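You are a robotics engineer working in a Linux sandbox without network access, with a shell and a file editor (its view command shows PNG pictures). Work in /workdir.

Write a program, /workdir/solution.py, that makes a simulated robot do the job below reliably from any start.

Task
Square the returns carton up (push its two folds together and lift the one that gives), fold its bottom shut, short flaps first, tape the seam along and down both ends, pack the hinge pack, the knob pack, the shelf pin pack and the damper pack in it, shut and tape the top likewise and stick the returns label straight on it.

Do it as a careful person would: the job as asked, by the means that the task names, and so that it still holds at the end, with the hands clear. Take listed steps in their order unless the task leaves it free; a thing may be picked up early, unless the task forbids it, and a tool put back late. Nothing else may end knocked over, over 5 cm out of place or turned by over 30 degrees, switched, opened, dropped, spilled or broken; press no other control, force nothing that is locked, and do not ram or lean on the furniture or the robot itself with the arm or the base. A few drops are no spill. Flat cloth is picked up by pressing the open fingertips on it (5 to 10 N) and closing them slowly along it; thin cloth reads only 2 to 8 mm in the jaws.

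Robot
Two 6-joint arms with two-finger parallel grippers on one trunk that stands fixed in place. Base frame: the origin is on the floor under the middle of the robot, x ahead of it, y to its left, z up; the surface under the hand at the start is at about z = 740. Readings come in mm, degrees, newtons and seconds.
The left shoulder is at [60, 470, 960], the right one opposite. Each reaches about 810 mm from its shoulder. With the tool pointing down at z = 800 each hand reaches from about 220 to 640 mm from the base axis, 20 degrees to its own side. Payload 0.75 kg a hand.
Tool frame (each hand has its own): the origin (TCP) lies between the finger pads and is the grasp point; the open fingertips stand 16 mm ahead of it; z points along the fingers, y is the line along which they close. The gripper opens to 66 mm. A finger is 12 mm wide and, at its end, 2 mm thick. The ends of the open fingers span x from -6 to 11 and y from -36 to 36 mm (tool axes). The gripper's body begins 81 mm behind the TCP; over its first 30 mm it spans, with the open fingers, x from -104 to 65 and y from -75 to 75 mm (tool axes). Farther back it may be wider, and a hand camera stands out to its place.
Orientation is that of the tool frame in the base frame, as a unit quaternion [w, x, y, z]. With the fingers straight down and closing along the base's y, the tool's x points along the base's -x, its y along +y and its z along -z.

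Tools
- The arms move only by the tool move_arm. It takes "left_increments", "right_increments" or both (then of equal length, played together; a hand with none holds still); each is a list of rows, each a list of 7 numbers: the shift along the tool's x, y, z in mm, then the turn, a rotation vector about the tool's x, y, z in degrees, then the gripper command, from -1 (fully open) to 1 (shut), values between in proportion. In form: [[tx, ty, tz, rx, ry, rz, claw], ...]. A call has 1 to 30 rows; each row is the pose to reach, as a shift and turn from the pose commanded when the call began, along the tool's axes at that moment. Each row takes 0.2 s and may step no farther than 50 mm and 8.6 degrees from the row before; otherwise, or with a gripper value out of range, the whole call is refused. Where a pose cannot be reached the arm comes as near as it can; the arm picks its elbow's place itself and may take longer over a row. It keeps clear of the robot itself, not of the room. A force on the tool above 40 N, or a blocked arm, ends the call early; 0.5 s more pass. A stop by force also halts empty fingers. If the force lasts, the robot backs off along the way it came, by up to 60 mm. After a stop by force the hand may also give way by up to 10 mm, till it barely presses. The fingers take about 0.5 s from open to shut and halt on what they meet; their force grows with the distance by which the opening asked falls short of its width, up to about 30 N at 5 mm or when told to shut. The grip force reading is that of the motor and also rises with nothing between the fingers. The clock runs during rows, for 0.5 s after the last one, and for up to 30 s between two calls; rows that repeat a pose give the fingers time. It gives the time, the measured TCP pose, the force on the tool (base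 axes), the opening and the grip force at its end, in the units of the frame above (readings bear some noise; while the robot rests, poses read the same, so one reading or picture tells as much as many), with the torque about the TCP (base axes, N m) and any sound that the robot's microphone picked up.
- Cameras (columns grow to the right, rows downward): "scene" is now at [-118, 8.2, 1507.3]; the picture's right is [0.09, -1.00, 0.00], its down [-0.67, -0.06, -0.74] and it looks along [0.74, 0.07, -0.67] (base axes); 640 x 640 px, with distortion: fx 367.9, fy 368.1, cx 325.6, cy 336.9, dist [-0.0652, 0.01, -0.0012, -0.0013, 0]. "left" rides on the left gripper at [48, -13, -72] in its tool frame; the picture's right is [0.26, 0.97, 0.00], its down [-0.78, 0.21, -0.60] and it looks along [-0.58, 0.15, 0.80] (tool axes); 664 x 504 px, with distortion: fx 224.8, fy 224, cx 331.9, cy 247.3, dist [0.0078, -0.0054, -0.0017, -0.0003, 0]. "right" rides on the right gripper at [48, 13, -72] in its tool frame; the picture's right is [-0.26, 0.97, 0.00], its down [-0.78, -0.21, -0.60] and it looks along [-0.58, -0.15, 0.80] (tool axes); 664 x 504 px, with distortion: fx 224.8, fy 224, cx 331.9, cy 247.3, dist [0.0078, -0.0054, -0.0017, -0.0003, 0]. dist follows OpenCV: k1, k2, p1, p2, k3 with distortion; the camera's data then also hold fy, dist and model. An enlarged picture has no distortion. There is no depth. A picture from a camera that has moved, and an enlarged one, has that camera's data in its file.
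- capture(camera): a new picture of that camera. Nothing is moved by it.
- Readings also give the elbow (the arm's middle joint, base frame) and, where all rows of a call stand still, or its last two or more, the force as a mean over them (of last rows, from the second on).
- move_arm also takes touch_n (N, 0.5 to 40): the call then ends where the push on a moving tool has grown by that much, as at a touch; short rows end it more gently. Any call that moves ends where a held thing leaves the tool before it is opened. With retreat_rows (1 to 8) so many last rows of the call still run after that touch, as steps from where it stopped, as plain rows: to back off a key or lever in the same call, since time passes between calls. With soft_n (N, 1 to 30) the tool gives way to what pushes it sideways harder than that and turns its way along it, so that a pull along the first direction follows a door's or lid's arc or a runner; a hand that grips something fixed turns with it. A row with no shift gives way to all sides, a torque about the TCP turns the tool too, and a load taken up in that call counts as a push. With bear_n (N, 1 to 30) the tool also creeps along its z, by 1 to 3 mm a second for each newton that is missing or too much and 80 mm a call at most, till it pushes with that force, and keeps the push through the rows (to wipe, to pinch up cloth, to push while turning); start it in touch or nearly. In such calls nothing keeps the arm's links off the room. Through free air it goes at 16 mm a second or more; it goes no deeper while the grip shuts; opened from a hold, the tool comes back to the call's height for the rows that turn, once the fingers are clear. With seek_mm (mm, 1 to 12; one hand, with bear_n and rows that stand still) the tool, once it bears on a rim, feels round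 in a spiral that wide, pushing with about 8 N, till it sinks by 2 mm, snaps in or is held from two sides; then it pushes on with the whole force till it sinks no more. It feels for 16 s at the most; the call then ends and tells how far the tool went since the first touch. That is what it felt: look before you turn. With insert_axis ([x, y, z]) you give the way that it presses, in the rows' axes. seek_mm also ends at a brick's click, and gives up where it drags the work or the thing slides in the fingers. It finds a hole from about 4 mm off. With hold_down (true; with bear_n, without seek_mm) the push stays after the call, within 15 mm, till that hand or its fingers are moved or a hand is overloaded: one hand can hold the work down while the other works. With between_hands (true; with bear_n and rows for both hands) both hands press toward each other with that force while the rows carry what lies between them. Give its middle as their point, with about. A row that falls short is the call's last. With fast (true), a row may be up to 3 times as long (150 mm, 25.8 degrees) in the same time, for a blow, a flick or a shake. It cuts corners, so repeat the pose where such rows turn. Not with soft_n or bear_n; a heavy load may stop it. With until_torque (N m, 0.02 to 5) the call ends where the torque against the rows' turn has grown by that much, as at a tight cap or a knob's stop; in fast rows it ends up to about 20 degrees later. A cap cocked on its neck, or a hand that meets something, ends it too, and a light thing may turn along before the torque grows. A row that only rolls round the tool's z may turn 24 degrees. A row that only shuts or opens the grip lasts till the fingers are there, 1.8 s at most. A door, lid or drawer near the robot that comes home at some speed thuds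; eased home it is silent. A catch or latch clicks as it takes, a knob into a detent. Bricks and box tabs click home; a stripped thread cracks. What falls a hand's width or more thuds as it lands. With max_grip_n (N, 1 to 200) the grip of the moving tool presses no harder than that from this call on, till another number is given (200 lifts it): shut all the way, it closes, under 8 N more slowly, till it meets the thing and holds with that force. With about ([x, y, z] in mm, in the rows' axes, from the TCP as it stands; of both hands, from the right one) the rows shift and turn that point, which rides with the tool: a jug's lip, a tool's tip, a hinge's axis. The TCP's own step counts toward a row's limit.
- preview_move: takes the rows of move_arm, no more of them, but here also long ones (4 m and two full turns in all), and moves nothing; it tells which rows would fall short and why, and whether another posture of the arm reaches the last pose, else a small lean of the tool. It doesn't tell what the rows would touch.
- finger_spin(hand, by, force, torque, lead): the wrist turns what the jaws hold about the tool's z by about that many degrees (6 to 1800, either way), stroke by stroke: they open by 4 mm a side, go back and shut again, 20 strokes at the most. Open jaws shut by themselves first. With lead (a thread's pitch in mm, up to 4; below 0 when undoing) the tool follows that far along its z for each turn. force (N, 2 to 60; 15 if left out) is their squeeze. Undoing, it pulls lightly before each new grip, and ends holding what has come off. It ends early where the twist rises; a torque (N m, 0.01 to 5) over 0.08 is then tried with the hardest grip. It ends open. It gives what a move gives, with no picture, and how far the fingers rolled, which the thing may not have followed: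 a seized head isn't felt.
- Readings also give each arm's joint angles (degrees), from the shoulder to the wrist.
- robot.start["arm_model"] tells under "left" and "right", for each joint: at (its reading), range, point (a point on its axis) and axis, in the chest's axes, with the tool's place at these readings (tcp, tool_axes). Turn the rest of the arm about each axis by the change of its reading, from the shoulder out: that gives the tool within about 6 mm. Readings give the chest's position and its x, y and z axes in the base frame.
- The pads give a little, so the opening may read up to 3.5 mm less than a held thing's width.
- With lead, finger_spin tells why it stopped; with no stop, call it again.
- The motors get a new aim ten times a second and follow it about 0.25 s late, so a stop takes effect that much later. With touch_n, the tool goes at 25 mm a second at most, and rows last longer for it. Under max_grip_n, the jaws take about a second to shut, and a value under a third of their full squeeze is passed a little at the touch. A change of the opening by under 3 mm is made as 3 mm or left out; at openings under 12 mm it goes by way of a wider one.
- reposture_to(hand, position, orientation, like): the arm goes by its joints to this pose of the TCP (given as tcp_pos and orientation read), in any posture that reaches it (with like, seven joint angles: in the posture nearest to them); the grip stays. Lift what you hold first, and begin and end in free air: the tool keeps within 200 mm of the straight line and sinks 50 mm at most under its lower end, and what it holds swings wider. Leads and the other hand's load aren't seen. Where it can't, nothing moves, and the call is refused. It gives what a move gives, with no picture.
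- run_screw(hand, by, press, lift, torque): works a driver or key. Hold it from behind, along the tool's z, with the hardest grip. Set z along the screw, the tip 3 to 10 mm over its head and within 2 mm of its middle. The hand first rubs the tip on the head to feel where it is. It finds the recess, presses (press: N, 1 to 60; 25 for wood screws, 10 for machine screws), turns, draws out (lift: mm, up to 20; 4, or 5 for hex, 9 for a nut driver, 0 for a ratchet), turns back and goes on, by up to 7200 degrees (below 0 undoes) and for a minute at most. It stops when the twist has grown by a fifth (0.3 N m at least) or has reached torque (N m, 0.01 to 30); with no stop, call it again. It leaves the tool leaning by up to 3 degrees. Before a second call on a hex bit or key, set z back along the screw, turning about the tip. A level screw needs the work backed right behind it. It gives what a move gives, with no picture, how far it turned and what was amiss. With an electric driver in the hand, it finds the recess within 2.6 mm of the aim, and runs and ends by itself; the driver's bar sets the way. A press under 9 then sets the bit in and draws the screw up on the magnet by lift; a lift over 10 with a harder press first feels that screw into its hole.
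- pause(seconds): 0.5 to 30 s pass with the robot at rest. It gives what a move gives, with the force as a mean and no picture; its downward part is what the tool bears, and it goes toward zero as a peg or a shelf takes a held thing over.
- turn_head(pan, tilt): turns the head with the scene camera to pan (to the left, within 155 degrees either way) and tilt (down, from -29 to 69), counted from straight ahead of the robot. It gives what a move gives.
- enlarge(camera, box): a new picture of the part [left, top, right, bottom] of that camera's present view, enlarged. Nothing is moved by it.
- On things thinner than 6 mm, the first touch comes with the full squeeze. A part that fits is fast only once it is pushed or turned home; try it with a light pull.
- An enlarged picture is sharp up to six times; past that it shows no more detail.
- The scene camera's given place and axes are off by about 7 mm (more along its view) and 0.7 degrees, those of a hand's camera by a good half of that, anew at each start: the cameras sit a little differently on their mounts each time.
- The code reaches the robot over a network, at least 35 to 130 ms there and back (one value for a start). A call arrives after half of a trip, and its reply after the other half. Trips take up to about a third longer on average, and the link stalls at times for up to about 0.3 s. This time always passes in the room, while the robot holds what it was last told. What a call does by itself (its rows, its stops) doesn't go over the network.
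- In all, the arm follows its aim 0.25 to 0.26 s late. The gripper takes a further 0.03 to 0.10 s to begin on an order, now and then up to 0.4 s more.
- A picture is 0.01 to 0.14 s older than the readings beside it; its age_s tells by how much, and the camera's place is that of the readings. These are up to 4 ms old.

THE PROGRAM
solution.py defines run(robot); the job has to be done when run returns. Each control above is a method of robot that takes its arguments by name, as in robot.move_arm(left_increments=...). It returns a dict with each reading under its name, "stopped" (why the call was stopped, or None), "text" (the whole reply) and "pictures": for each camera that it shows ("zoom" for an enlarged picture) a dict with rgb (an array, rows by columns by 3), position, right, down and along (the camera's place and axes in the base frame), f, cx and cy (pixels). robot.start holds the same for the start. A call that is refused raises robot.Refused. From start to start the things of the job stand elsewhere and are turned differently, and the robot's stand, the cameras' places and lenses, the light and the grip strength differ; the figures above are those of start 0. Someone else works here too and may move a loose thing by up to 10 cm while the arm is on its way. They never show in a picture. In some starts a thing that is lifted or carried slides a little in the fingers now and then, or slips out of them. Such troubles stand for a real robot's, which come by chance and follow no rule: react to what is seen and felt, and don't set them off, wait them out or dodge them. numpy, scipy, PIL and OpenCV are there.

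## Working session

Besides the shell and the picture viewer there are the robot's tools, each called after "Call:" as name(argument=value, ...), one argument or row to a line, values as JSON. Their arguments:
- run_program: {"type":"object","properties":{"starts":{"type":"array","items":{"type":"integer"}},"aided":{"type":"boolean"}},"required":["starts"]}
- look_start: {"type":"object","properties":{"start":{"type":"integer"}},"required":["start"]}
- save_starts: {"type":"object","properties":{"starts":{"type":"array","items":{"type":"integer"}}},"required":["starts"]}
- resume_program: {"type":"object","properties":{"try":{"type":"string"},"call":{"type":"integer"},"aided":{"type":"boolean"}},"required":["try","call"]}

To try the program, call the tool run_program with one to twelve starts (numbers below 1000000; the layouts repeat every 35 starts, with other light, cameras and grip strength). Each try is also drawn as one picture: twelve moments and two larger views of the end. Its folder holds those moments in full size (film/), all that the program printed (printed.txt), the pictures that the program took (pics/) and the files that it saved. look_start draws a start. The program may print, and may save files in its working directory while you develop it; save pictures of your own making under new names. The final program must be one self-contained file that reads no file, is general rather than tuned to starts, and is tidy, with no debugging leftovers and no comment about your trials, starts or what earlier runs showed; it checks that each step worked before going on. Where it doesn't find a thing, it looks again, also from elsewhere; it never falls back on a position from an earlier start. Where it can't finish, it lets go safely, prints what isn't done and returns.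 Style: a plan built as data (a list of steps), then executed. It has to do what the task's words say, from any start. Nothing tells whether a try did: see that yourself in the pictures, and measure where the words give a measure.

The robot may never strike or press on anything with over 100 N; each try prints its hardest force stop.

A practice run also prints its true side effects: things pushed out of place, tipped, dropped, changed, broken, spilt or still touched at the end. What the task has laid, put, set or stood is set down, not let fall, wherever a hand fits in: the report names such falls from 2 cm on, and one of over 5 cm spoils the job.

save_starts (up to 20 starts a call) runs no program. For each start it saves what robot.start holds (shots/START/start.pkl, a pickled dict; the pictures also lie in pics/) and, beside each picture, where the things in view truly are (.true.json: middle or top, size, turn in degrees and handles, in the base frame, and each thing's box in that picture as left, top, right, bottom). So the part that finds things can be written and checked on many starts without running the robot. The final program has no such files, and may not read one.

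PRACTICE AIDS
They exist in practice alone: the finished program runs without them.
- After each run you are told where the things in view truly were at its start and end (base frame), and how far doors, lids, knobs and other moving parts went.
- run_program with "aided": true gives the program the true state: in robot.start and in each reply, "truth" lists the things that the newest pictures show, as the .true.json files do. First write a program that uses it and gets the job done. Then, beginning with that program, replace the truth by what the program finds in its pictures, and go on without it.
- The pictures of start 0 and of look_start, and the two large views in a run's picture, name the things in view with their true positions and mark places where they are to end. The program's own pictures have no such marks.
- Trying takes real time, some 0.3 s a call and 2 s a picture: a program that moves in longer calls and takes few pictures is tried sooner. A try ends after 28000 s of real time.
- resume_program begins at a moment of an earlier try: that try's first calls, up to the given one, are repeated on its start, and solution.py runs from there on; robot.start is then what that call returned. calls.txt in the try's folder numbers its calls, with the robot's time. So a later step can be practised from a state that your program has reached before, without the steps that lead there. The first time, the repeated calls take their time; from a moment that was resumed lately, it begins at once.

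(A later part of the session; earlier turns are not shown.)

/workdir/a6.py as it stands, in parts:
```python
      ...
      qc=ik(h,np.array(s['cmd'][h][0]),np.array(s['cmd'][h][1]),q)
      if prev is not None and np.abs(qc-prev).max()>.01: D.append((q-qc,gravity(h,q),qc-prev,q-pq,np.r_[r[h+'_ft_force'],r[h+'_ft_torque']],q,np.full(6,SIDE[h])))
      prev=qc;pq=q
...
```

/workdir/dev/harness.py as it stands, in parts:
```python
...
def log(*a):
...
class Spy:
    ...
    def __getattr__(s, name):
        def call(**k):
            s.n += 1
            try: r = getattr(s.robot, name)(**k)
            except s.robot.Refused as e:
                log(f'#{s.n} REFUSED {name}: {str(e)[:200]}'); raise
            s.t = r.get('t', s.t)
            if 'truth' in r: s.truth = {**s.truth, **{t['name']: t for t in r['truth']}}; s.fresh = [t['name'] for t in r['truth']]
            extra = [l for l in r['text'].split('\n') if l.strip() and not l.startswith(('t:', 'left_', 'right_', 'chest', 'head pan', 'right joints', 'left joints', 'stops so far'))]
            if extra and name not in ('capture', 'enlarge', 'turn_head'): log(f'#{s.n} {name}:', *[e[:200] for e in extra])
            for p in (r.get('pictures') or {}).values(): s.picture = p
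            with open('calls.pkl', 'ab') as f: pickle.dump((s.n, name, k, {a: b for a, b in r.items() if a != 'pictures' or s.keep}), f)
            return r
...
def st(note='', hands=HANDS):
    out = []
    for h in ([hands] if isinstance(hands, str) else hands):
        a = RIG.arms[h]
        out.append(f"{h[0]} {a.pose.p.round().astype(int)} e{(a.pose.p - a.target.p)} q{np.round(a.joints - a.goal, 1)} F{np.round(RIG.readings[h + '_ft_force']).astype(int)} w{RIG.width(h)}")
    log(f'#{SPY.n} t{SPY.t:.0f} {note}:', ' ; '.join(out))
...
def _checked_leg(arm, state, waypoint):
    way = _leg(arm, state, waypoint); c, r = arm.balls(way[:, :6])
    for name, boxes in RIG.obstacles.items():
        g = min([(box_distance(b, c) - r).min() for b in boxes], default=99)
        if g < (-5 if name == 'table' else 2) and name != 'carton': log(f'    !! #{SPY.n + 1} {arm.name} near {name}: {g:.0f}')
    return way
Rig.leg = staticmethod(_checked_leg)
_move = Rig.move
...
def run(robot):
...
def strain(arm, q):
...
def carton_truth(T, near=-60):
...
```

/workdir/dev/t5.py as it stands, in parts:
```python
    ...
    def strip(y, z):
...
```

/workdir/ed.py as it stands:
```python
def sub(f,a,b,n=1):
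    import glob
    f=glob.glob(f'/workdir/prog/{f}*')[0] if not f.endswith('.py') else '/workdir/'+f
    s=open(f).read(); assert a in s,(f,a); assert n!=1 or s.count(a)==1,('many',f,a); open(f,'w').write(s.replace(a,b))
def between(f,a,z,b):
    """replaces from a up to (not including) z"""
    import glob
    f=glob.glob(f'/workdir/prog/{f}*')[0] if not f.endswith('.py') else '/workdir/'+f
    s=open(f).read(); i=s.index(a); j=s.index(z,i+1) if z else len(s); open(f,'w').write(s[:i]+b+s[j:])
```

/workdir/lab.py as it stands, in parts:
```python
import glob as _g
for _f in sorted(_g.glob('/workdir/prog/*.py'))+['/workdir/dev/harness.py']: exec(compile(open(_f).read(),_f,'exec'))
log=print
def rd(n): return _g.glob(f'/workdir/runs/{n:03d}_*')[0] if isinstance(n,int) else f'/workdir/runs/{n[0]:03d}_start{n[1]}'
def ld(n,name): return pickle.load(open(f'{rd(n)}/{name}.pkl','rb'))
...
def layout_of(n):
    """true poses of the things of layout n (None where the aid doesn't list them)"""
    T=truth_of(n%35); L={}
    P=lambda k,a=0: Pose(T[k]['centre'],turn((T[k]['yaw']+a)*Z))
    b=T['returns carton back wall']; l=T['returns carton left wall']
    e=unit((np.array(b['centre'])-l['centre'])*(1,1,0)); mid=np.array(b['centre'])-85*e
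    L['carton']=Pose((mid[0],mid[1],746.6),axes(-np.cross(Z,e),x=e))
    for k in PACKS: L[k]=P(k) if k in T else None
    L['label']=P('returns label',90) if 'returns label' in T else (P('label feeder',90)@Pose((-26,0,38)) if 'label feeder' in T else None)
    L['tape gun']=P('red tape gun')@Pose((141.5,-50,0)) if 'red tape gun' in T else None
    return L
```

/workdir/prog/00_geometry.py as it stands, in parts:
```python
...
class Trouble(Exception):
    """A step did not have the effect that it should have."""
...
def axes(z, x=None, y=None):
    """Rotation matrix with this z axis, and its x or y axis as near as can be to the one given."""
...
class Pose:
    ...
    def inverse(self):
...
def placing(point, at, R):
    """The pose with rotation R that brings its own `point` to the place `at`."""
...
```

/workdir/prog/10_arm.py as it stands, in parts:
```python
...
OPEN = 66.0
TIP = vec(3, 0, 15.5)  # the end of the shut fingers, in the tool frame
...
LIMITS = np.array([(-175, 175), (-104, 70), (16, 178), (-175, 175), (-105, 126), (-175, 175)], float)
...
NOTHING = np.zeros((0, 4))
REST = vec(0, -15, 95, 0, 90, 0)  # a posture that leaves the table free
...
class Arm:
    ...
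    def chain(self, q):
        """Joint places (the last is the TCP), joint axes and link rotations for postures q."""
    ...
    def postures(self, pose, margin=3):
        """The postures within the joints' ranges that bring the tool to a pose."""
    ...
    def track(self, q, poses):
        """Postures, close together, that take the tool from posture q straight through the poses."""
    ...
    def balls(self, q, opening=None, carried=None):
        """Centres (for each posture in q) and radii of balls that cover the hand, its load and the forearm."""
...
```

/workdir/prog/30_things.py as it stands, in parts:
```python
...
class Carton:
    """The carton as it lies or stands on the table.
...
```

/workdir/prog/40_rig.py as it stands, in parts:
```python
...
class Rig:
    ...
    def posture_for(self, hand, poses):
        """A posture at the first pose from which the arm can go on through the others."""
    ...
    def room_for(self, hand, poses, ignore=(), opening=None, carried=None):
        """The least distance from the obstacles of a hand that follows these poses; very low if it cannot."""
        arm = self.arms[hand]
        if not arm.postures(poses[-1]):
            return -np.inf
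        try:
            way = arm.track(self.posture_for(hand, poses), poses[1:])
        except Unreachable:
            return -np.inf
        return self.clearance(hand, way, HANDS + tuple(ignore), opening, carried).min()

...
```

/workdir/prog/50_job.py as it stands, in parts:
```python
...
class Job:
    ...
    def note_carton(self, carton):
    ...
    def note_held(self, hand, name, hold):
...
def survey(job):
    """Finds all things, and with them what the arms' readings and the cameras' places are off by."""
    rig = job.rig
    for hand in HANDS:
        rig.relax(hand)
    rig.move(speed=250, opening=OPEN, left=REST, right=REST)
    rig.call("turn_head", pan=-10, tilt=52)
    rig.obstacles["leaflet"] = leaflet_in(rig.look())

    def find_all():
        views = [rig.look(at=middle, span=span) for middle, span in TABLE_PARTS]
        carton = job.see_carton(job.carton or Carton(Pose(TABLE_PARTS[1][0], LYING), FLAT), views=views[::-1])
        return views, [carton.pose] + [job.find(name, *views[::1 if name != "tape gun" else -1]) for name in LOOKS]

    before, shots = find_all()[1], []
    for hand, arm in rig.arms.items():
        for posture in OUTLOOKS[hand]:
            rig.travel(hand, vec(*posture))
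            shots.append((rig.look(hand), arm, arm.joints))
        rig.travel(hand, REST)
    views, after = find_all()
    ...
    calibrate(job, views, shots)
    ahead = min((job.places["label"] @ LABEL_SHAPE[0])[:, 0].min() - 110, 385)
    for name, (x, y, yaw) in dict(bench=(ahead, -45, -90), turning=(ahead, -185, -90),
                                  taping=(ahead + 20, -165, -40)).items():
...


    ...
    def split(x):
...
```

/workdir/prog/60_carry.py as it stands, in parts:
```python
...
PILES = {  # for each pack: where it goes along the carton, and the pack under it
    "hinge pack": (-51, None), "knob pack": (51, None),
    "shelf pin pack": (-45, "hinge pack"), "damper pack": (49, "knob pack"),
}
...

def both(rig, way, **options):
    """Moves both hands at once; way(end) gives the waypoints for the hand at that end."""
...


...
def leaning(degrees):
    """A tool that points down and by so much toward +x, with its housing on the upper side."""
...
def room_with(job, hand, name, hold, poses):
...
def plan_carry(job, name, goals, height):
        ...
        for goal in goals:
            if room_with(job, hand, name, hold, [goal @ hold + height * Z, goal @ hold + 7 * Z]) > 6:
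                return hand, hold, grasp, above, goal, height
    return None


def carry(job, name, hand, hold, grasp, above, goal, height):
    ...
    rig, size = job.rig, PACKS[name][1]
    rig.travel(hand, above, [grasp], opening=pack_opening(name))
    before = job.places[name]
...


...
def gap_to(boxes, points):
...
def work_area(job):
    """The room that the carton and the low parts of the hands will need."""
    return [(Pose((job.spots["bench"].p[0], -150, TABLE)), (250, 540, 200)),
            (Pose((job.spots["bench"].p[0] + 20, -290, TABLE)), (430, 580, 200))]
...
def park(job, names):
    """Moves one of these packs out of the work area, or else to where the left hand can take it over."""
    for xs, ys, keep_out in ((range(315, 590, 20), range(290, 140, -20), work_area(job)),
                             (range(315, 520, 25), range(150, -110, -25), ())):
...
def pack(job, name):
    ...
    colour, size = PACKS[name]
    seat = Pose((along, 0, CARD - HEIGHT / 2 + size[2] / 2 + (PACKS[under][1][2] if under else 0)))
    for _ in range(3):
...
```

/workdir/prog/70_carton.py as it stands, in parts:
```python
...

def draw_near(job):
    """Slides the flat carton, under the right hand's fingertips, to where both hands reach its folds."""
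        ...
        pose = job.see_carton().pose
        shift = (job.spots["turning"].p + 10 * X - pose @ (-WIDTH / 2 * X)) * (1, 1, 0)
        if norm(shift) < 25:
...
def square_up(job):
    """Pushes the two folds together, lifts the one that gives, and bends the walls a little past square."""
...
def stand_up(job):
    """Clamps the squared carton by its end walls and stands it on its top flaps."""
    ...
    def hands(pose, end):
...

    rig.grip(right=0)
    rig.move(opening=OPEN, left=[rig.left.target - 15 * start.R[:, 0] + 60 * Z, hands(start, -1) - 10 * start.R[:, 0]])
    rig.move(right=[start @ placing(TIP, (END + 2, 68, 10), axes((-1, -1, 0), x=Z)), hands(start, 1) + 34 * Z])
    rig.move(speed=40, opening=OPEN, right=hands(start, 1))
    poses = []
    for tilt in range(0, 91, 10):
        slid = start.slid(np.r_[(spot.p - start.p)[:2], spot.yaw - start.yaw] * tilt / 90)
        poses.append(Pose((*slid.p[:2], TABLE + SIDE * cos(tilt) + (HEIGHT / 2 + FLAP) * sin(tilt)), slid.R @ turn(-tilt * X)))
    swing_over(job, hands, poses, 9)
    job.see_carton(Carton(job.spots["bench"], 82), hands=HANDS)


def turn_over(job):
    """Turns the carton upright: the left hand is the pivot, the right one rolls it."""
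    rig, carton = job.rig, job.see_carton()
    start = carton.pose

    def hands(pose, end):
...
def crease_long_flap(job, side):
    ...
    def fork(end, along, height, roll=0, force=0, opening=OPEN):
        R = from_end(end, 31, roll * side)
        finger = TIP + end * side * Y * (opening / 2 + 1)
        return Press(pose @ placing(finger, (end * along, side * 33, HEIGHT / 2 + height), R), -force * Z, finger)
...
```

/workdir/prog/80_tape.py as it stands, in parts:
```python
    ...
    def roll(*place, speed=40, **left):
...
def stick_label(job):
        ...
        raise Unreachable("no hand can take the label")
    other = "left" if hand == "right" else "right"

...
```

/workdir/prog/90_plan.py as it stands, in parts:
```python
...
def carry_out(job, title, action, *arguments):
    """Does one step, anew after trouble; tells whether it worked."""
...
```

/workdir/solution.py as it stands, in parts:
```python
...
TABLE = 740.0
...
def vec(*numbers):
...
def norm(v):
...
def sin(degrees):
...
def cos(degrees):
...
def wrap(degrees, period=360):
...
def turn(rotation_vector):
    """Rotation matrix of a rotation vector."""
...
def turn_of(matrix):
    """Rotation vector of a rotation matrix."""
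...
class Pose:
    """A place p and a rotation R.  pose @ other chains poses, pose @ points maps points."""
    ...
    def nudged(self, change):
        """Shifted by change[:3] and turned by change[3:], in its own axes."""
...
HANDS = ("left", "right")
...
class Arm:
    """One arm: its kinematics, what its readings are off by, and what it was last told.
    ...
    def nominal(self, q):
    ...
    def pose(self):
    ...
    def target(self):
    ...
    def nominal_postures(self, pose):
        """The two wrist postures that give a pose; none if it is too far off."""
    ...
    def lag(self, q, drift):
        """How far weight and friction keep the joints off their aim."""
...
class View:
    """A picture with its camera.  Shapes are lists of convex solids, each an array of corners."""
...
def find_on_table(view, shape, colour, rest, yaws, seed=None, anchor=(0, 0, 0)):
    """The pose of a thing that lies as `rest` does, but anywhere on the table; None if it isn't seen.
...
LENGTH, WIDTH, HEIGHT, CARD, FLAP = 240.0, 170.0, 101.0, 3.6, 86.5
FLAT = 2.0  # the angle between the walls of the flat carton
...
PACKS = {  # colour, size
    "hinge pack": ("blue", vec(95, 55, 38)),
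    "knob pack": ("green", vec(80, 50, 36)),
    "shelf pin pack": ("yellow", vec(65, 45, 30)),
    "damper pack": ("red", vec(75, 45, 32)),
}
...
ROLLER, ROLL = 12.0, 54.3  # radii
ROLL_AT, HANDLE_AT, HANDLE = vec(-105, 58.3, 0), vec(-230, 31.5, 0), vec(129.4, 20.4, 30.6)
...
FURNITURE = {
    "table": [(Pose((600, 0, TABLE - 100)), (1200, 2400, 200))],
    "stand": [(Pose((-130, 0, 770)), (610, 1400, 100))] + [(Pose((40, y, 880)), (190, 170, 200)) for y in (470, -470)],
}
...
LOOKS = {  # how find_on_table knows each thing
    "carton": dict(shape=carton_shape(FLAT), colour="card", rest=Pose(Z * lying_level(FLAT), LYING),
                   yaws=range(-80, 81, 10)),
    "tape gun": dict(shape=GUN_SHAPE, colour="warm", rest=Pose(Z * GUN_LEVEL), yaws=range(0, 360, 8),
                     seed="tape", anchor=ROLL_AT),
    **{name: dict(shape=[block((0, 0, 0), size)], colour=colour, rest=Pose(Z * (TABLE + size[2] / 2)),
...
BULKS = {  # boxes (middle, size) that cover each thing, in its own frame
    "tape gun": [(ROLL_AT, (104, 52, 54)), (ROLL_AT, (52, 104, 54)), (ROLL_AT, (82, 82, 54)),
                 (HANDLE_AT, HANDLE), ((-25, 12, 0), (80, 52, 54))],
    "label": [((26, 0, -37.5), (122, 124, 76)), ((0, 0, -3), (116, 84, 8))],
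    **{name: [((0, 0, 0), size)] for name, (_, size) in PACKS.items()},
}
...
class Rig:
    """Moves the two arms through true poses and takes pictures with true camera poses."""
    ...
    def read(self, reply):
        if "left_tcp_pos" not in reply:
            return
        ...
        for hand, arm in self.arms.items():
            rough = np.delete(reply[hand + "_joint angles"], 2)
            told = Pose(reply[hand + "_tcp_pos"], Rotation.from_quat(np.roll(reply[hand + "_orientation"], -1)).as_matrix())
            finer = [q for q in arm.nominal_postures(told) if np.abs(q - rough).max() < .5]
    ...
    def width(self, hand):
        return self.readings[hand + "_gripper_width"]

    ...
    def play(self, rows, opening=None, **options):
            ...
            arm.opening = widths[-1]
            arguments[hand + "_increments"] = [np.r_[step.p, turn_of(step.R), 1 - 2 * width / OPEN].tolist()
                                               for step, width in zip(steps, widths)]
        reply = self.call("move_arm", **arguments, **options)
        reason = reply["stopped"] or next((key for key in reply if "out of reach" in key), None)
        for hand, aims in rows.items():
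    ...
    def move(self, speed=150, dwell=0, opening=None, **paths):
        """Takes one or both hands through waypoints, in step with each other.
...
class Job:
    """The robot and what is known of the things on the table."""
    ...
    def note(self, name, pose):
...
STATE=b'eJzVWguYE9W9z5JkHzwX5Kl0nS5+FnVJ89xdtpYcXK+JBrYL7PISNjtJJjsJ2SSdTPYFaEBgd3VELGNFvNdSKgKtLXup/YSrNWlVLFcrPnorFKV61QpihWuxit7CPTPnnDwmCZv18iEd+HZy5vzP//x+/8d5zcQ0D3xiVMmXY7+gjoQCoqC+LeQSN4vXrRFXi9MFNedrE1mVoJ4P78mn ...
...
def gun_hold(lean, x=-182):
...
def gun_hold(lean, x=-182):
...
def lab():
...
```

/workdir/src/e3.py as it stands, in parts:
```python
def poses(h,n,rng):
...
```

```bash
cd /workdir && python3 - <<'E'
from ed import *
sub('70','TIP + end * side * Y','TIP - end * side * Y')
sub('dev/harness.py',"if g < (-5 if name == 'table' else 2) and name != 'carton':","if g < (-5 if name == 'table' else 2) and name != 'carton' and not (name in LOOKS and norm((JOB.places[name] @ BULKS[name][-2 if name == 'tape gun' else 0][0]) - c[:, 0]).min() < (95 if name == 'label' else 70) and (name not in PACKS or arm.opening > 55)):")
sub('dev/harness.py',"    return way\nRig.leg","    if strain(arm, way[-1, :6]) > 9.7: log(f'    !! #{SPY.n + 1} {arm.name} strain {strain(arm, way[-1, :6]):.1f}')\n    return way\nRig.leg")
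E
cat > dev/p.py <<'E'
def print(*a): log('PRINT', *a); builtins.print(*a)
def fresh(): return {k: SPY.truth[k] for k in getattr(SPY, 'fresh', [])}
def true_place(name, T):
    k = {'tape gun': 'red tape gun', 'label': 'returns label'}.get(name, name)
    if k not in T: return None
    P = Pose(T[k]['centre'], turn((T[k]['yaw'] + 90 * (name == 'label')) * Z))
    return P @ Pose((141.5, -50, 0)) if name == 'tape gun' else P
def brief(P): return f'({P.p[0]:.0f},{P.p[1]:.0f},{P.yaw:.0f})'
def delta(A, B): return f'err({A.p[0] - B.p[0]:.1f},{A.p[1] - B.p[1]:.1f},{wrap(A.yaw - B.yaw, 180):.1f})'
def ints(a): return ','.join(f'{x:.0f}' for x in a)
if 'DRY' not in globals():
    _look = Rig.look
    def look(s, camera='scene', at=None, span=500):
        v = _look(s, camera, at, span); v.n = SPY.n
        ok, png = cv2.imencode('.png', v.rgb)
        with open('views.pkl', 'ab') as f: pickle.dump((SPY.n, camera, {**SPY.picture, 'rgb': png}, v.pose, {h: (a.joints, a.pose) for h, a in s.arms.items()}, fresh()), f)
        return v
    Rig.look = look
    _find = Job.find
    def find(s, name, *views):
        P = _find(s, name, *views); Q = true_place(name, SPY.truth)
        if s.rig.left.camera: log(f'  #{SPY.n} {name} {brief(P)}', Q and delta(P, Q) + '?' * (true_place(name, fresh()) is None))
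        return P
    Job.find = find
    _see = Job.see_carton
    def see(s, *g, **k):
        n0 = SPY.n; g = g or (s.carton,)
        with open('sees.pkl', 'ab') as f: pickle.dump((n0, g, k.get('hands', ())), f)
        C = _see(s, *g, **k); Q = carton_truth(fresh(), C.pose.yaw) if fresh() else None
        if s.rig.left.camera: log(f'  #{SPY.n} carton {brief(C.pose)} c{C.corner:.0f} [{ints(C.upper)}]', Q and f'{delta(C.pose, Q.pose)} c{Q.corner:.0f} [{ints(Q.upper)}]' + (f' TILT {Q.tilt:.0f}' if getattr(Q, 'tilt', 0) > 2 else ''))
        return C
    Job.see_carton = see
    _cal = calibrate
    def calibrate(job, *a):
        t = time.process_time(); _cal(job, *a); log(f'  cal {time.process_time() - t:.0f}s head', job.rig.head_error, *[f'\n   {h} {a.error} {a.camera.p}' for h, a in job.rig.arms.items()])
    _feel = feel_level
    def feel_level(rig, hand, pose):
        h = _feel(rig, hand, pose); log(f'  #{SPY.n} feel {hand} {h:.1f}'); return h
    _gun = see_gun_in_hand
    def see_gun_in_hand(job, hold):
        _gun(job, hold); h = job.held['right'][1]; d = gun_hold(48).inverse @ h; g = SPY.truth.get('red tape gun'); G = job.rig.right.pose @ h.inverse
        log(f'  #{SPY.n} hold', d.p, turn_of(d.R), 'w', job.rig.width('right'), *(('err', G @ vec(-141.5, 50, 0) - g['centre'], G @ vec(-235, 32, 0) - g['handles'][0]) if g else ()))
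    _lab = see_label
    def see_label(job, near):
        P = _lab(job, near); Q = true_place('label', fresh()); log(f'  #{SPY.n} label', P and delta(P, near), 'true', P and Q and delta(P, Q)); return P
def experiment(job, rig):
    for i, step in enumerate(PLAN):
        if getattr(job, 'step', 0) <= i < UNTIL:
            log(f'-{i} {step[0]} #{SPY.n} t{SPY.t:.0f}')
            pickle.dump((SPY.n, JOB), open(f'mark_{i}.pkl', 'wb'))
            if not carry_out(job, *step): log('GAVE UP'); return
            job.step = i + 1
    pickle.dump((SPY.n, JOB), open(f'mark_{job.step}.pkl', 'wb')); log(f'END #{SPY.n} t{SPY.t:.0f}')
E
cat > build.py <<'E'
"""build.py            -> final solution
   [U=until] build.py EXP [RUN[:start] MARK] -> development solution"""
import sys,glob,base64,zlib,pickletools,os
src='\n\n'.join(open(f).read() for f in sorted(glob.glob('/workdir/prog/*.py')))
if len(sys.argv)>1:
    state=None
    if len(sys.argv)>2:
        r=sys.argv[2].split(':'); d=glob.glob(f'/workdir/runs/{int(r[0]):03d}_start'+(r[1] if len(r)>1 else '*'))[0]
        raw=open(f'{d}/mark_{sys.argv[3]}.pkl','rb').read(); state=base64.b64encode(zlib.compress(raw))
        print('try',d.split('/')[-1],'call',next(a for o,a,_ in pickletools.genops(raw) if o.name.startswith('BININT')))
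    src+=open('/workdir/dev/harness.py').read()+f'\nSTATE={state!r}\nUNTIL={os.environ.get("U",99)}\n'+''.join(open(f'/workdir/dev/{e}.py').read() for e in sys.argv[1].split('+'))
compile(src,'solution.py','exec')
open(os.environ.get('OUT','/workdir/solution.py'),'w').write(src)
E
cat > dry.py <<'E'
"""kinematic dry run of the plan with faked sight; usage: dry.py start..."""
import os,sys,json,glob,pickle,shutil,subprocess,re
if len(sys.argv)!=2 or sys.argv[1]=='all':
    from concurrent.futures import ThreadPoolExecutor as T
    for out in T(2).map(lambda n:subprocess.run([sys.executable,__file__,str(n)],capture_output=True,text=True,env={**os.environ,'OMP_NUM_THREADS':'1'}),range(35) if sys.argv[1]=='all' else sys.argv[1:]): print((out.stdout+out.stderr[-600:]).strip())
    sys.exit()
N=int(sys.argv[1]); D=f'/tmp/dry{N}'; shutil.rmtree(D,ignore_errors=True); os.makedirs(D); os.chdir(D)
DRY=True; STATE=None; UNTIL=int(os.environ.get('U',99))
exec(open('/workdir/lab.py').read().replace('log=print\n',''))
exec(compile(open('/workdir/dev/p.py').read(),'/workdir/dev/p.py','exec'))
def print(*a): log('PRINT',*a)
ATTEMPTS=1
S0=pickle.load(open(f'/workdir/shots/{N}/start.pkl','rb')); L0=layout_of(N); V0=View(S0['pictures']['scene'])
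L0['tape gun']=L0['tape gun'] or find_on_table(V0,**LOOKS['tape gun'])
class Fake:
    class Refused(Exception): pass
    def __init__(s):
        s.A={h:Arm(h) for h in HANDS}; s.t=0
        s.q={h:np.delete(S0[h+'_joint angles'],2) for h in HANDS}; s.w={h:66 for h in HANDS}; s.start=s.reply()
    def reply(s,**k):
        r=dict(t=s.t,stopped=None,text='',**k)
        for h in HANDS:
            q=s.q[h]+s.A[h].lag(s.q[h],np.zeros(6)) if 'RIG' not in globals() else RIG.arms[h].goal
            P=s.A[h].nominal(q); w=s.w[h]
            if 'JOB' in globals():
                for n,Q in JOB.places.items():
                    if n!='label' and (JOB.held.get(h,[0])[0]==n or norm(Q@(vec(-182,31,0) if n=='tape gun' else 10*Z)-RIG.arms[h].target.p)<27): w=max(w,22 if n=='tape gun' else PACKS[n][1][1])
            r.update({h+'_tcp_pos':P.p,h+'_orientation':np.roll(Rotation.from_matrix(P.R).as_quat(),1),h+'_joint angles':np.insert(q,2,0),h+'_gripper_width':round(w),h+'_ft_force':[0,0,0],h+'_ft_torque':[0,0,0],h+'_grip_force':0})
        return r
    def go(s,h,P,near):
        Q=s.A[h].nominal_postures(P); assert Q,('out of reach',h,P.p)
        q=min(Q,key=lambda q:abs(q-near).sum())
        if abs(q[4])<5 and abs(s.q[h][4])>=5 and np.any(RIG.arms[h].effort): log(f'    !! #{SPY.n} {h} singular')
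        s.q[h]=q
    def reposture_to(s,hand,position,orientation,like):
        s.go(hand,Pose(position,Rotation.from_quat(np.roll(orientation,-1)).as_matrix()),np.delete(like,2)); s.t+=1; return s.reply()
    def move_arm(s,**k):
        for h in HANDS:
            P=s.A[h].nominal(s.q[h]); last=P; rows=k.get(h+'_increments',[]); assert len(rows)<=30
            for row in rows:
                n=P.nudged(row[:6]); assert norm(n.p-last.p)<50 and norm(turn_of(last.R.T@n.R))<8.6,'row too long'; last=n
                s.go(h,n,s.q[h]); s.w[h]=(1-row[6])*33
            if rows: T=.2*len(rows)+.7
        s.t+=T; return s.reply()
    def pause(s,**k): s.t+=k.get('seconds',1); return s.reply()
    turn_head=pause
class FakeView:
    def shows(s,c,p): return np.ones(len(p),bool)
    def silhouette(s,shape): return np.ones((50,50),bool)
    def mask(s,c): return np.ones((50,50))
def _look(s,*a,**k): s.last_view=FakeView(); return s.last_view
Rig.look=_look
Job.find=lambda s,name,*v,**k: s.note(name,s.places.get(name) or L0[name])
def _see(s,*g,**k):
    if s.carton is None: return s.note_carton(Carton(L0['carton'],FLAT))
    f=sys._getframe(1)
    if f.f_code.co_name=='draw_near' and 'touch' in f.f_locals: return s.note_carton(s.carton.but(pose=s.carton.pose+f.f_locals['shift']))
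    C=s.note_carton((g or [s.carton])[0]); pts=np.vstack([p@(np.array([(x,0,z) for x in np.linspace(-.5,.5,9) for z in (-.5,0,.5)])*z) for p,z in C.plates])
    for n,b in s.rig.obstacles.items():
        if n not in ('table','carton') and n not in s.packed and getattr(s,'step',0)>2 and gap_to(b,pts)<10: log(f'    !! #0 carton near {n}: {gap_to(b,pts):.0f}')
    return C
Job.see_carton=_see
_lf=leaflet_in
leaflet_in=lambda v:[(Pose((min(L0['tape gun'].p[0]+165,800)+105,-300,TABLE+150)),(200,760,300))]
def calibrate(job,*a):
    r=np.random.default_rng(N+int(os.environ.get('S',0)))
    for arm in job.rig.arms.values(): arm.error=r.normal(size=12)*vec(.5,.5,.5,2.5,1.5,1.5,3,3,2,.2,.2,.4)
feel_level=lambda rig,hand,pose:(rig.move(**{hand:pose}),0)[1]
see_gun_in_hand=lambda job,hold: job.note_held('right','tape gun',hold)
see_label=lambda job,near: near
run(Fake())
L=open('log.txt').read()
if os.environ.get('V'): builtins.print(L)
else:
    W={}; step=0
    for l in L.split('Traceback')[0].split('\n'):
        if l.startswith('-'): step=l[1:].split()[0]
        if '!!' in l:
            t=re.sub(r'\s*!! #\d+ ','',l); key=(step,re.sub(r'-?[\d.]+','',t)); v=[float(x) for x in re.findall(r'-?[\d.]+',t)]
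            W[key]=(max if 'strain' in t else min)(W.get(key,v),v)
    builtins.print(N,*[f"{s}:{k.replace(' near','').replace(' pack','').replace(':','').replace('left','L').replace('right','R').strip()}{v[0] if v else ''};" for (s,k),v in W.items()],*[l for l in L.split('\n') if l.startswith(('PRINT','END'))],L[len(L.split('Traceback')[0]):][-500:].strip())
E
time python3 dry.py 0
```

```text
0 3:carton tape gun-9.0; 3:R tape gun-8.0; 4:L hinge-2.0; 10:R table-42.0; PRINT tape the bottom: the left hand cannot work at [ 347. -116.  945.] 
real	0m3.772s
user	0m3.797s
sys	0m0.123s
```

```bash
cd /workdir && cat > kin.py <<'E'
"""margins of a step: kin(step, carton, ...) -> per hand (reach margin, joint margin, strain, furniture gap)"""
exec(open('/workdir/lab.py').read())
Rig.leg=staticmethod(_leg)
class KRig(Rig):
    def __init__(s):
        s.arms={h:Arm(h) for h in HANDS}; s.left,s.right=s.arms['left'],s.arms['right']; s.obstacles=dict(FURNITURE); s.heard=''; s.Q={h:[] for h in HANDS}; s.gap=99
    def travel(s,hand,goal,then=(),opening=None):
        a=s.arms[hand]; a.goal=a.joints=goal if isinstance(goal,np.ndarray) else s.posture_for(hand,[goal,*then]); s.Q[hand].append(a.goal); a.opening=a.opening if opening is None else opening
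    def move(s,speed=0,dwell=0,opening=None,**paths):
        for h,p in paths.items():
            a=s.arms[h]; w=a.track(a.goal,p if isinstance(p,list) else [p]); s.Q[h]+=list(w); a.goal=a.joints=w[-1]; a.opening=a.opening if opening is None else opening
        (c, r), (d, e) = s.left.balls(s.left.goal), s.right.balls(s.right.goal); s.gap=min(s.gap,(norm(c[0][:, None] - d[0]) - r[:, None] - e).min())
    def grip(s,force=0,**o):
        for h in o: s.arms[h].opening=o[h]
    def call(s,*a,**k): pass
def kin(step,carton,*args,spots={},held=None):
    job=Job.__new__(Job); job.rig=rig=KRig(); job.held={}; job.packed={}; job.spots=spots; job.carton=carton; job.places={}
    def see(*g,**k): job.carton=(g or [job.carton])[0]; return job.carton
    job.see_carton=see
    if held: job.note_held('right','tape gun',held)
    try: step(job,*args)
    except Unreachable as e: return 'X'+str(e).split()[1][0]
    out=''
    for h,a in rig.arms.items():
        Q=np.array(rig.Q[h]); W=a.chain(Q)[0][4]-a.shoulder; m=np.minimum(Q-LIMITS[:,0],LIMITS[:,1]-Q).min(0)
        out+=f"{h[0]}{606-norm(W).max():.0f}/q{m.argmin()+1}:{m.min():.0f}/s{max(strain(a,q) for q in Q[::3]):.1f}/w{np.abs(Q[:,4]).min():.0f} "
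    return out+f'g{rig.gap:.0f}'
S=lambda x,y,yaw: Pose((x,y,0),turn(yaw*Z))
E
cat > /tmp/k.py <<'E'
exec(open('/workdir/kin.py').read())
for low in (0,90):
  for yaw in (-34,-40,-46,-52):
    for x in (350,405):
      print(low,yaw,x,' | '.join(f'{y} '+kin(run_gun,Carton(S(x,y,yaw),lower=low),held=gun_hold(48)) for y in (-165,-140,-115)))
E
python3 /tmp/k.py
```

```text
0 -34 350 -165 l9/q3:15/s8.6/w45 r108/q5:36/s7.8/w49 g46 | -140 l31/q3:32/s8.1/w43 r103/q5:38/s8.3/w50 g46 | -115 l53/q2:38/s7.7/w43 r86/q2:39/s8.9/w50 g46
0 -34 405 -165 Xl | -140 l15/q3:21/s8.5/w51 r58/q2:45/s9.1/w49 g46 | -115 l37/q2:34/s8.0/w50 r53/q2:41/s9.3/w50 g46
0 -40 350 -165 l19/q3:24/s8.4/w52 r97/q5:34/s8.5/w50 g46 | -140 l41/q2:35/s7.9/w50 r75/q5:35/s9.1/w50 g46 | -115 l63/q2:39/s7.5/w50 r53/q2:31/s9.6/w49 g46
0 -40 405 -165 l3/q3:6/s8.9/w60 r84/q5:41/s8.5/w50 g46 | -140 l24/q2:27/s8.4/w55 r80/q2:38/s9.1/w50 g46 | -115 l45/q2:31/s8.1/w50 r58/q2:33/s9.6/w51 g46
0 -46 350 -165 l28/q2:27/s8.4/w54 r66/q5:31/s9.2/w49 g46 | -140 l49/q2:31/s8.0/w49 r44/q2:29/s9.8/w47 g46 | -115 l66/q2:35/s7.7/w46 r21/q2:22/s10.4/w45 g46
0 -46 405 -165 Xl | -140 l11/q3:17/s8.8/w51 r47/q2:30/s9.8/w50 g46 | -115 l26/q2:26/s8.4/w47 r24/q2:24/s10.4/w49 g46
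0 -52 350 -165 l9/q3:15/s8.8/w50 r36/q5:26/s9.9/w45 g46 | -140 l26/q2:26/s8.4/w46 r13/q2:19/s10.5/w43 g46 | -115 Xr
0 -52 405 -165 Xl | -140 Xl | -115 Xr
90 -34 350 -165 l35/q2:22/s8.7/w36 r150/q2:39/s8.1/w33 g46 | -140 l59/q2:27/s8.3/w35 r136/q2:35/s8.6/w34 g46 | -115 l82/q2:32/s7.9/w35 r112/q2:32/s9.1/w34 g46
90 -34 405 -165 l20/q2:17/s9.0/w44 r101/q2:41/s9.0/w33 g46 | -140 l42/q2:23/s8.6/w43 r97/q2:37/s9.2/w34 g46 | -115 l65/q2:28/s8.2/w42 r91/q2:33/s9.4/w35 g46
90 -40 350 -165 l47/q2:25/s8.5/w44 r124/q2:33/s8.8/w34 g46 | -140 l70/q2:28/s8.1/w42 r100/q2:29/s9.3/w34 g46 | -115 l93/q2:32/s7.7/w38 r75/q2:25/s9.8/w35 g46
90 -40 405 -165 l29/q2:17/s8.9/w48 r125/q2:35/s8.8/w34 g46 | -140 l52/q2:21/s8.6/w43 r107/q2:31/s9.3/w35 g46 | -115 l71/q2:25/s8.2/w39 r83/q2:26/s9.8/w36 g46
90 -46 350 -165 l54/q2:21/s8.6/w42 r89/q2:27/s9.4/w34 g46 | -140 l71/q2:25/s8.2/w38 r64/q2:23/s10.0/w34 g46 | -115 l88/q2:28/s7.9/w34 r40/q2:17/s10.5/w32 g46
90 -46 405 -165 l15/q2:11/s9.2/w44 r94/q2:28/s9.5/w35 g46 | -140 l31/q2:16/s8.8/w39 r70/q2:24/s10.0/w35 g46 | -115 l47/q2:21/s8.5/w35 r45/q2:18/s10.5/w36 g46
90 -52 350 -165 l29/q2:16/s8.9/w38 r55/q2:21/s10.1/w32 g46 | -140 l46/q2:21/s8.5/w34 r30/q2:14/s10.6/w30 g46 | -115 l63/q2:24/s8.2/w31 r6/q2:5/s11.2/w28 g46
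90 -52 405 -165 Xl | -140 l6/q2:9/s9.2/w37 r33/q2:15/s10.7/w33 g46 | -115 l21/q2:15/s8.9/w33 r8/q2:7/s11.3/w32 g46
```

```bash
cd /workdir && python3 - <<'E'
from ed import *
between('50','    for name, (x, y, yaw) in','        job.spots','''    across = np.clip((job.places["tape gun"] @ ROLL_AT)[1] + ROLL + 325, -185, -120)
    for name, (x, y, yaw) in dict(bench=(ahead, -45, -90), turning=(ahead, across, -90),
                                  taping=(ahead + 15, -138, -36)).items():
''')
sub('dev/harness.py',"c, r = arm.balls(way[:, :6])\n","c, r = arm.balls(way[:, :6], None, NOTHING)\n")
E
time python3 dry.py all 2>&1 | cut -c1-260
```

```text
Still running in the background as job /tmp/bash_jobs.1000/7eb1a2d6a713 (pid 8091).
```

```bash
cd /workdir && ps aux | grep dry.py | head; for n in $(seq 0 34); do [ -f /tmp/dry$n/log.txt ] && echo $n $(tail -1 /tmp/dry$n/log.txt | cut -c1-80) $(grep PRINT /tmp/dry$n/log.txt | cut -c1-120); done
```

```text
agent     8189  0.0  0.0   4320  2628 ?        S    05:56   0:00 grep dry.py
0 GAVE UP PRINT pack the hinge pack: there is no way to put the hinge pack in the carton
1 GAVE UP PRINT pack the hinge pack: there is no way to put the hinge pack in the carton
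2 GAVE UP PRINT pack the hinge pack: there is no way to put the hinge pack in the carton
3 GAVE UP PRINT pack the hinge pack: there is no way to put the hinge pack in the carton
4 GAVE UP PRINT make room for the carton: packs still lie in the way
5 GAVE UP PRINT make room for the carton: there is no way to move the damper pack aside
6 GAVE UP PRINT make room for the carton: packs still lie in the way
7 GAVE UP PRINT square the carton up: the left hand cannot reach [419. -59. 756.]
8 GAVE UP PRINT slide it to where it can be turned over: the left hand cannot work at [450. -62. 905.]
9 GAVE UP PRINT square the carton up: the left hand cannot work at [436. -45. 755.]
10 GAVE UP PRINT pack the hinge pack: there is no way to put the hinge pack in the carton
11 GAVE UP PRINT square the carton up: the left wrist would have to flip on the way
12 GAVE UP PRINT make room for the carton: the right hand cannot work at [317. 100. 765.]
13 GAVE UP PRINT pack the hinge pack: there is no way to put the hinge pack in the carton
14 GAVE UP PRINT make room for the carton: packs still lie in the way
15 GAVE UP PRINT make room for the carton: the left arm has no clear way to [315. 72. 823.]
16 GAVE UP PRINT pack the hinge pack: there is no way to put the hinge pack in the carton
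17 GAVE UP PRINT make room for the carton: the left arm has no clear way to [315. 72. 823.]
18 GAVE UP PRINT pack the hinge pack: there is no way to put the hinge pack in the carton
19 GAVE UP PRINT pack the hinge pack: there is no way to put the hinge pack in the carton
20 GAVE UP PRINT pack the hinge pack: there is no way to put the hinge pack in the carton
21 GAVE UP PRINT make room for the carton: the right hand cannot work at [315. 172. 767.]
22 GAVE UP PRINT pack the hinge pack: there is no way to put the hinge pack in the carton
23 GAVE UP PRINT pack the hinge pack: there is no way to put the hinge pack in the carton
24 GAVE UP PRINT pack the hinge pack: there is no way to put the hinge pack in the carton
25 GAVE UP PRINT pack the hinge pack: there is no way to put the hinge pack in the carton
26 GAVE UP PRINT pack the hinge pack: there is no way to put the hinge pack in the carton
27 GAVE UP PRINT pack the hinge pack: there is no way to put the hinge pack in the carton
28 GAVE UP PRINT pack the hinge pack: there is no way to put the hinge pack in the carton
29 GAVE UP PRINT pack the hinge pack: there is no way to put the hinge pack in the carton
30 GAVE UP PRINT pack the hinge pack: there is no way to put the hinge pack in the carton
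31 GAVE UP PRINT pack the hinge pack: there is no way to put the hinge pack in the carton
32 GAVE UP PRINT pack the hinge pack: there is no way to put the hinge pack in the carton
33 GAVE UP PRINT square the carton up: the left wrist would have to flip on the way
34 -13 pack the hinge pack #173 t519
```

```bash
cd /workdir && pkill -f dry.py; cat > /tmp/k.py <<'E'
exec(open('/workdir/kin.py').read())
feel_level=lambda rig,hand,pose:(rig.move(**{hand:pose}),0)[1]
def erect(job): square_up(job); stand_up(job)
for yaw in (-55,-65,-80,-90,-107):
  for x in (340,395):
    out=[]
    for y in (-185,-150,-120):
        e=turn(yaw*Z)@X; C=Carton(Pose(vec(x,y,0)+85*e,axes(-np.cross(Z,e),x=e)),FLAT)
        out.append(f'{y} '+kin(erect,C,spots=dict(turning=S(x-10,y,-90),bench=S(x-10,-45,-90))))
    print(yaw,x,' | '.join(out))
for low in (0,90):
  for x in (345,400):
    print('shove',low,x,' | '.join(f'{yaw} '+kin(shove,Carton(S(x,-138,yaw),lower=low),'t',spots=dict(t=S(x-15,-170,-90))) for yaw in (-30,-36,-42)))
job=Job.__new__(Job); job.rig=KRig(); job.packed={}
for y in (-45,-20):
  job.note_carton(Carton(S(385,y,-90),92,0,90))
  for name in list(PACKS)[:2]:
    size=PACKS[name][1]; goal=job.carton.pose@Pose((PILES[name][0],0,CARD-HEIGHT/2+size[2]/2))
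    for off in (-20,0,20):
        print(y,name[:5],off,[ (lean,round(max(-99,room_with(job,'left',name,h,[goal@h+205*Z,goal@h+7*Z])))) for lean in (0,8,16,24,30,36) for h in [placing(3*X,(off,0,size[2]/2-7),leaning(lean))]])
E
timeout 200 python3 /tmp/k.py
```

```text
-55 340 -185 Xl | -150 Xl | -120 Xl
-55 395 -185 Xl | -150 Xl | -120 Xl
-65 340 -185 Xl | -150 Xl | -120 Xl
-65 395 -185 Xl | -150 Xl | -120 Xl
-80 340 -185 l92/q6:19/s8.3/w15 r210/q5:29/s5.6/w32 g99 | -150 l123/q6:16/s7.8/w15 r189/q2:29/s5.6/w32 g99 | -120 l148/q6:14/s7.4/w15 r170/q2:29/s5.7/w32 g99
-80 395 -185 l64/q2:15/s8.7/w20 r168/q2:25/s6.4/w39 g99 | -150 l93/q2:21/s8.3/w20 r149/q2:25/s6.4/w39 g99 | -120 l117/q6:24/s7.9/w21 r131/q2:25/s6.4/w39 g99
-90 340 -185 l77/q2:18/s8.5/w26 r218/q5:32/s5.5/w26 g99 | -150 l106/q2:23/s8.0/w26 r197/q2:32/s5.5/w25 g99 | -120 l131/q2:27/s7.6/w26 r177/q2:32/s5.5/w26 g99
-90 395 -185 l46/q2:11/s9.0/w32 r177/q2:29/s6.2/w32 g99 | -150 l73/q2:17/s8.5/w32 r157/q2:29/s6.2/w32 g99 | -120 l96/q2:21/s8.2/w32 r139/q2:29/s6.3/w32 g99
-107 340 -185 l35/q2:9/s9.1/w47 r229/q3:21/s5.5/w15 g99 | -150 l63/q2:15/s8.6/w46 r207/q3:21/s5.5/w15 g99 | -120 l86/q2:18/s8.3/w45 r187/q3:21/s5.5/w16 g99
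-107 395 -185 Xl | -150 l27/q2:6/s9.2/w54 r169/q2:30/s6.2/w21 g99 | -120 l48/q2:12/s8.8/w53 r150/q2:30/s6.2/w22 g99
shove 0 345 -30 l63/q2:20/s8.4/w25 r118/q3:9/s7.1/w55 g99 | -36 l63/q2:20/s8.4/w25 r151/q3:9/s6.6/w55 g99 | -42 l63/q2:20/s8.5/w26 r186/q3:9/s6.1/w55 g99
shove 0 400 -30 l20/q2:9/s9.1/w22 r63/q3:19/s8.0/w55 g99 | -36 l20/q2:9/s9.1/w23 r96/q3:19/s7.5/w55 g99 | -42 l20/q2:9/s9.1/w24 r131/q3:19/s7.0/w55 g99
shove 90 345 -30 l61/q2:11/s8.6/w38 r116/q3:10/s7.4/w64 g99 | -36 l61/q2:11/s8.6/w38 r149/q3:10/s7.0/w64 g99 | -42 l61/q2:11/s8.7/w38 r183/q3:10/s6.5/w64 g99
shove 90 400 -30 Xl | -36 Xl | -42 Xl
-45 hinge -20 [(0, -13), (8, -8), (16, -15), (24, -30), (30, -18), (36, -13)]
-45 hinge 0 [(0, -99), (8, -4), (16, -13), (24, -19), (30, -26), (36, -26)]
-45 hinge 20 [(0, -99), (8, 5), (16, 5), (24, -6), (30, -23), (36, -28)]
-45 knob  -20 [(0, -99), (8, -99), (16, -99), (24, -99), (30, 5), (36, 1)]
-45 knob  0 [(0, -99), (8, -99), (16, -99), (24, -99), (30, 5), (36, 5)]
-45 knob  20 [(0, -99), (8, -99), (16, -99), (24, -99), (30, -99), (36, 5)]
-20 hinge -20 [(0, -13), (8, -8), (16, -15), (24, -30), (30, -18), (36, -13)]
-20 hinge 0 [(0, 5), (8, -4), (16, -13), (24, -19), (30, -26), (36, -26)]
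-20 hinge 20 [(0, -99), (8, 5), (16, 5), (24, -6), (30, -23), (36, -28)]
-20 knob  -20 [(0, -99), (8, -99), (16, -99), (24, 5), (30, 5), (36, 1)]
-20 knob  0 [(0, -99), (8, -99), (16, -99), (24, 5), (30, 5), (36, 5)]
-20 knob  20 [(0, -99), (8, -99), (16, -99), (24, -99), (30, 2), (36, 5)]
```

```bash
cd /workdir && python3 - <<'E'
from ed import *
sub('50','-185, -120)','(ahead - 705) / 2, -120)')
sub('50','bench=(ahead, -45, -90)','bench=(ahead, (ahead - 450) / 2, -90)')
sub('60','(-51, None), "knob pack": (51, None)','(-46, None), "knob pack": (55, None)')
sub('60','(-45, "hinge pack"), "damper pack": (49,','(-40, "hinge pack"), "damper pack": (53,')
sub('60','CARD - HEIGHT / 2 + size','5 - HEIGHT / 2 + size')
sub('60','''    rig.travel(hand, above, [grasp], opening''','''    rig.travel(other_hand(hand), REST)
    rig.travel(hand, above, [grasp], opening''')
sub('60','''def both(''','''def other_hand(hand):
    return HANDS[hand == "left"]


def both(''')
sub('80','"left" if hand == "right" else "right"','other_hand(hand)')
sub('60','goal @ hold + 7 * Z]) > 6','goal @ hold + 8 * Z]) > 6')
sub('60','(250, 540, 200)','(225, 530, 200)')
sub('60','> 28]','> 22]')
sub('60','range(315, 590, 20), range(290, 140, -20)','range(305, 600, 15), range(305, 140, -15)')
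sub('40','if not arm.postures(poses[-1]):','if not all(arm.postures(pose, margin=10) for pose in poses[::-1]):')
sub('70','job.spots["turning"].p + 10 * X - pose @ (-WIDTH / 2 * X)','job.spots["turning"] @ (-70 * X) - pose @ ((-70 - WIDTH / 2) * X)')
between('70','''    rig.grip(right=0)
    rig.move(opening=OPEN, left''','''    swing_over(job, hands, poses, 9)''','''    poses = []
    for tilt in range(0, 91, 10):
        slid = start.slid(np.r_[(spot.p - start.p)[:2], spot.yaw - start.yaw] * min(tilt / 60, 1))
        height = TABLE + SIDE * cos(tilt) + (HEIGHT / 2 + FLAP) * sin(tilt)
        poses.append(Pose((*slid.p[:2], height), slid.R @ turn(-tilt * X)))
    rig.grip(right=0)
    rig.move(left=rig.left.target - 30 * start.R[:, 0] + 60 * Z)
    rig.travel("left", hands(start, -1) - 30 * start.R[:, 0], [hands(pose, -1) for pose in poses], opening=OPEN)
    rig.move(left=hands(start, -1) - 6 * start.R[:, 0],
             right=[start @ placing(TIP, (END + 2, 68, 10), axes((-1, -1, 0), x=Z)), hands(start, 1) + 34 * Z])
    rig.move(speed=40, opening=OPEN, right=hands(start, 1))
''')
sub('dry.py','run(Fake())','''_sw=swing_over
def swing_over(job,hands,poses,force):
    loc=job.carton.pose.inverse@np.vstack([p@(np.array([(x,0,z) for x in np.linspace(-.5,.5,9) for z in (-.5,0,.5)])*z) for p,z in job.carton.plates])
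    pts=np.vstack([(P+15*Z)@loc for P in poses])
    for n,b in job.rig.obstacles.items():
        if n not in ('table','carton') and gap_to(b,pts)<10: log(f'    !! #0 swing near {n}: {gap_to(b,pts):.0f}')
    _sw(job,hands,poses,force)
_carry=carry
def carry(job,name,hand,hold,*a): log('CARRY',name,hand,hold.p,a[-2].p); _carry(job,name,hand,hold,*a)
import signal
def _alarm(*a): raise Trouble('slow')
signal.signal(signal.SIGALRM,_alarm); signal.alarm(40)
run(Fake())''')
sub('dry.py',"builtins.print(N,","builtins.print(N,'c%d'%L.count('CARRY'),")
E
time timeout 550 python3 dry.py all 2>&1 | cut -c1-260
```

```text
0 c6 4:L hinge-2.0; 5:L hinge2.0; 20:R singular; 21:L shelf pin-5.0; 23:arms  apart1.0; END #321 t1007
1 c6 14:L strain9.7; PRINT press the top shut: the right wrist would have to flip on the way
2 c8 PRINT press the top shut: the right hand cannot work at [329. -63. 862.]
3 c8 1:R strain9.8; 4:L hinge-2.0; 5:L hinge-2.0; 20:R singular; PRINT press the top shut: the right wrist would have to flip on the way
4 c2 PRINT square the carton up: the left wrist would have to flip on the way
5 c2 PRINT make room for the carton: there is no way to move the damper pack aside
6 c6 4:L hinge1.0; 5:L hinge1.0; PRINT press the top shut: the right wrist would have to flip on the way
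7 c2 PRINT make room for the carton: there is no way to move the shelf pin pack aside
8 c6 20:R singular; PRINT press the top shut: the right wrist would have to flip on the way
9 c6 3:carton stand-19.0; 4:L hinge-2.0; 5:L hinge-2.0; 20:R singular; PRINT press the top shut: the right wrist would have to flip on the way
10 c7 4:L knob0.0; 5:L knob0.0; PRINT press the top shut: the right wrist would have to flip on the way
11 c2 PRINT make room for the carton: there is no way to move the damper pack aside
12 c8 1:R strain9.7; PRINT press the top shut: the right wrist would have to flip on the way
13 c6 4:L hinge0.0; 5:L hinge0.0; 20:R singular; PRINT press the top shut: the right wrist would have to flip on the way
14 c5 20:R singular; PRINT press the top shut: the right wrist would have to flip on the way
15 c8 12:swing label9.0; 14:L strain9.8; PRINT press the top shut: the right wrist would have to flip on the way
16 c5 16:L strain9.8; PRINT press the top shut: the right wrist would have to flip on the way
17 c8 4:L hinge-1.0; 5:L hinge-1.0; PRINT press the top shut: the right wrist would have to flip on the way
18 c8 1:R strain9.8; 3:arms  apart-46.0; 14:L strain9.8; PRINT press the top shut: the right wrist would have to flip on the way
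19 c6 4:swing stand8.0; 9:R stand-4.0; 11:R stand-8.0; 12:R stand-8.0; PRINT press the top shut: the right hand cannot work at [303. -76. 862.]
20 c8 PRINT press the top shut: the right wrist would have to flip on the way
21 c3 1:R strain9.8; 4:L knob0.0; 5:L knob0.0; PRINT turn the bottom's seam toward the tape gun: the right wrist would have to flip on the way
22 c7 1:R strain9.9; 4:L hinge-2.0; 5:L hinge-2.0; 16:L strain9.8; PRINT press the top shut: the right wrist would have to flip on the way
23 c7 3:carton stand-36.0; 4:swing stand-23.0; 9:R stand-4.0; 10:R stand-25.0; 11:R stand-8.0; 12:R stand-8.0; 14:L strain9.9; PRINT press the top shut: the right hand cannot work at [303. -76. 862.]
24 c6 16:L strain9.8; PRINT press the top shut: the right wrist would have to flip on the way
25 c6 4:L hinge0.0; 5:L hinge0.0; PRINT press the top shut: the right wrist would have to flip on the way
26 c6 3:carton label6.0; 4:swing label7.0; 12:swing label0.0; 14:L strain9.8; PRINT press the top shut: the right wrist would have to flip on the way
27 c8 1:R strain9.8; 4:L knob1.0; 4:L hinge-2.0; 5:L hinge-2.0; 14:L strain9.8; PRINT press the top shut: the right wrist would have to flip on the way
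28 c6 3:carton tape gun7.0; PRINT press the top shut: the right wrist would have to flip on the way
29 c6 3:R tape gun0.0; 16:L strain9.8; PRINT press the top shut: the right wrist would have to flip on the way
30 c7 PRINT press the top shut: the right wrist would have to flip on the way
31 c8 1:R strain9.7; 4:L hinge-2.0; 5:L hinge-2.0; 16:L strain9.7; PRINT press the top shut: the right wrist would have to flip on the way
32 c6 3:R tape gun-1.0; 12:swing label8.0; 14:L strain9.7; 20:R singular; 21:L shelf pin-5.0; 23:arms  apart1.0; END #316 t978
33 c3 1:R strain9.7; PRINT square the carton up: the left wrist would have to flip on the way
34 c7 4:L hinge-2.0; 5:L hinge-2.0; 14:L strain9.9; 20:R singular; PRINT press the top shut: the right wrist would have to flip on the way
real	3m33.457s
user	6m50.530s
sys	0m3.174s
```

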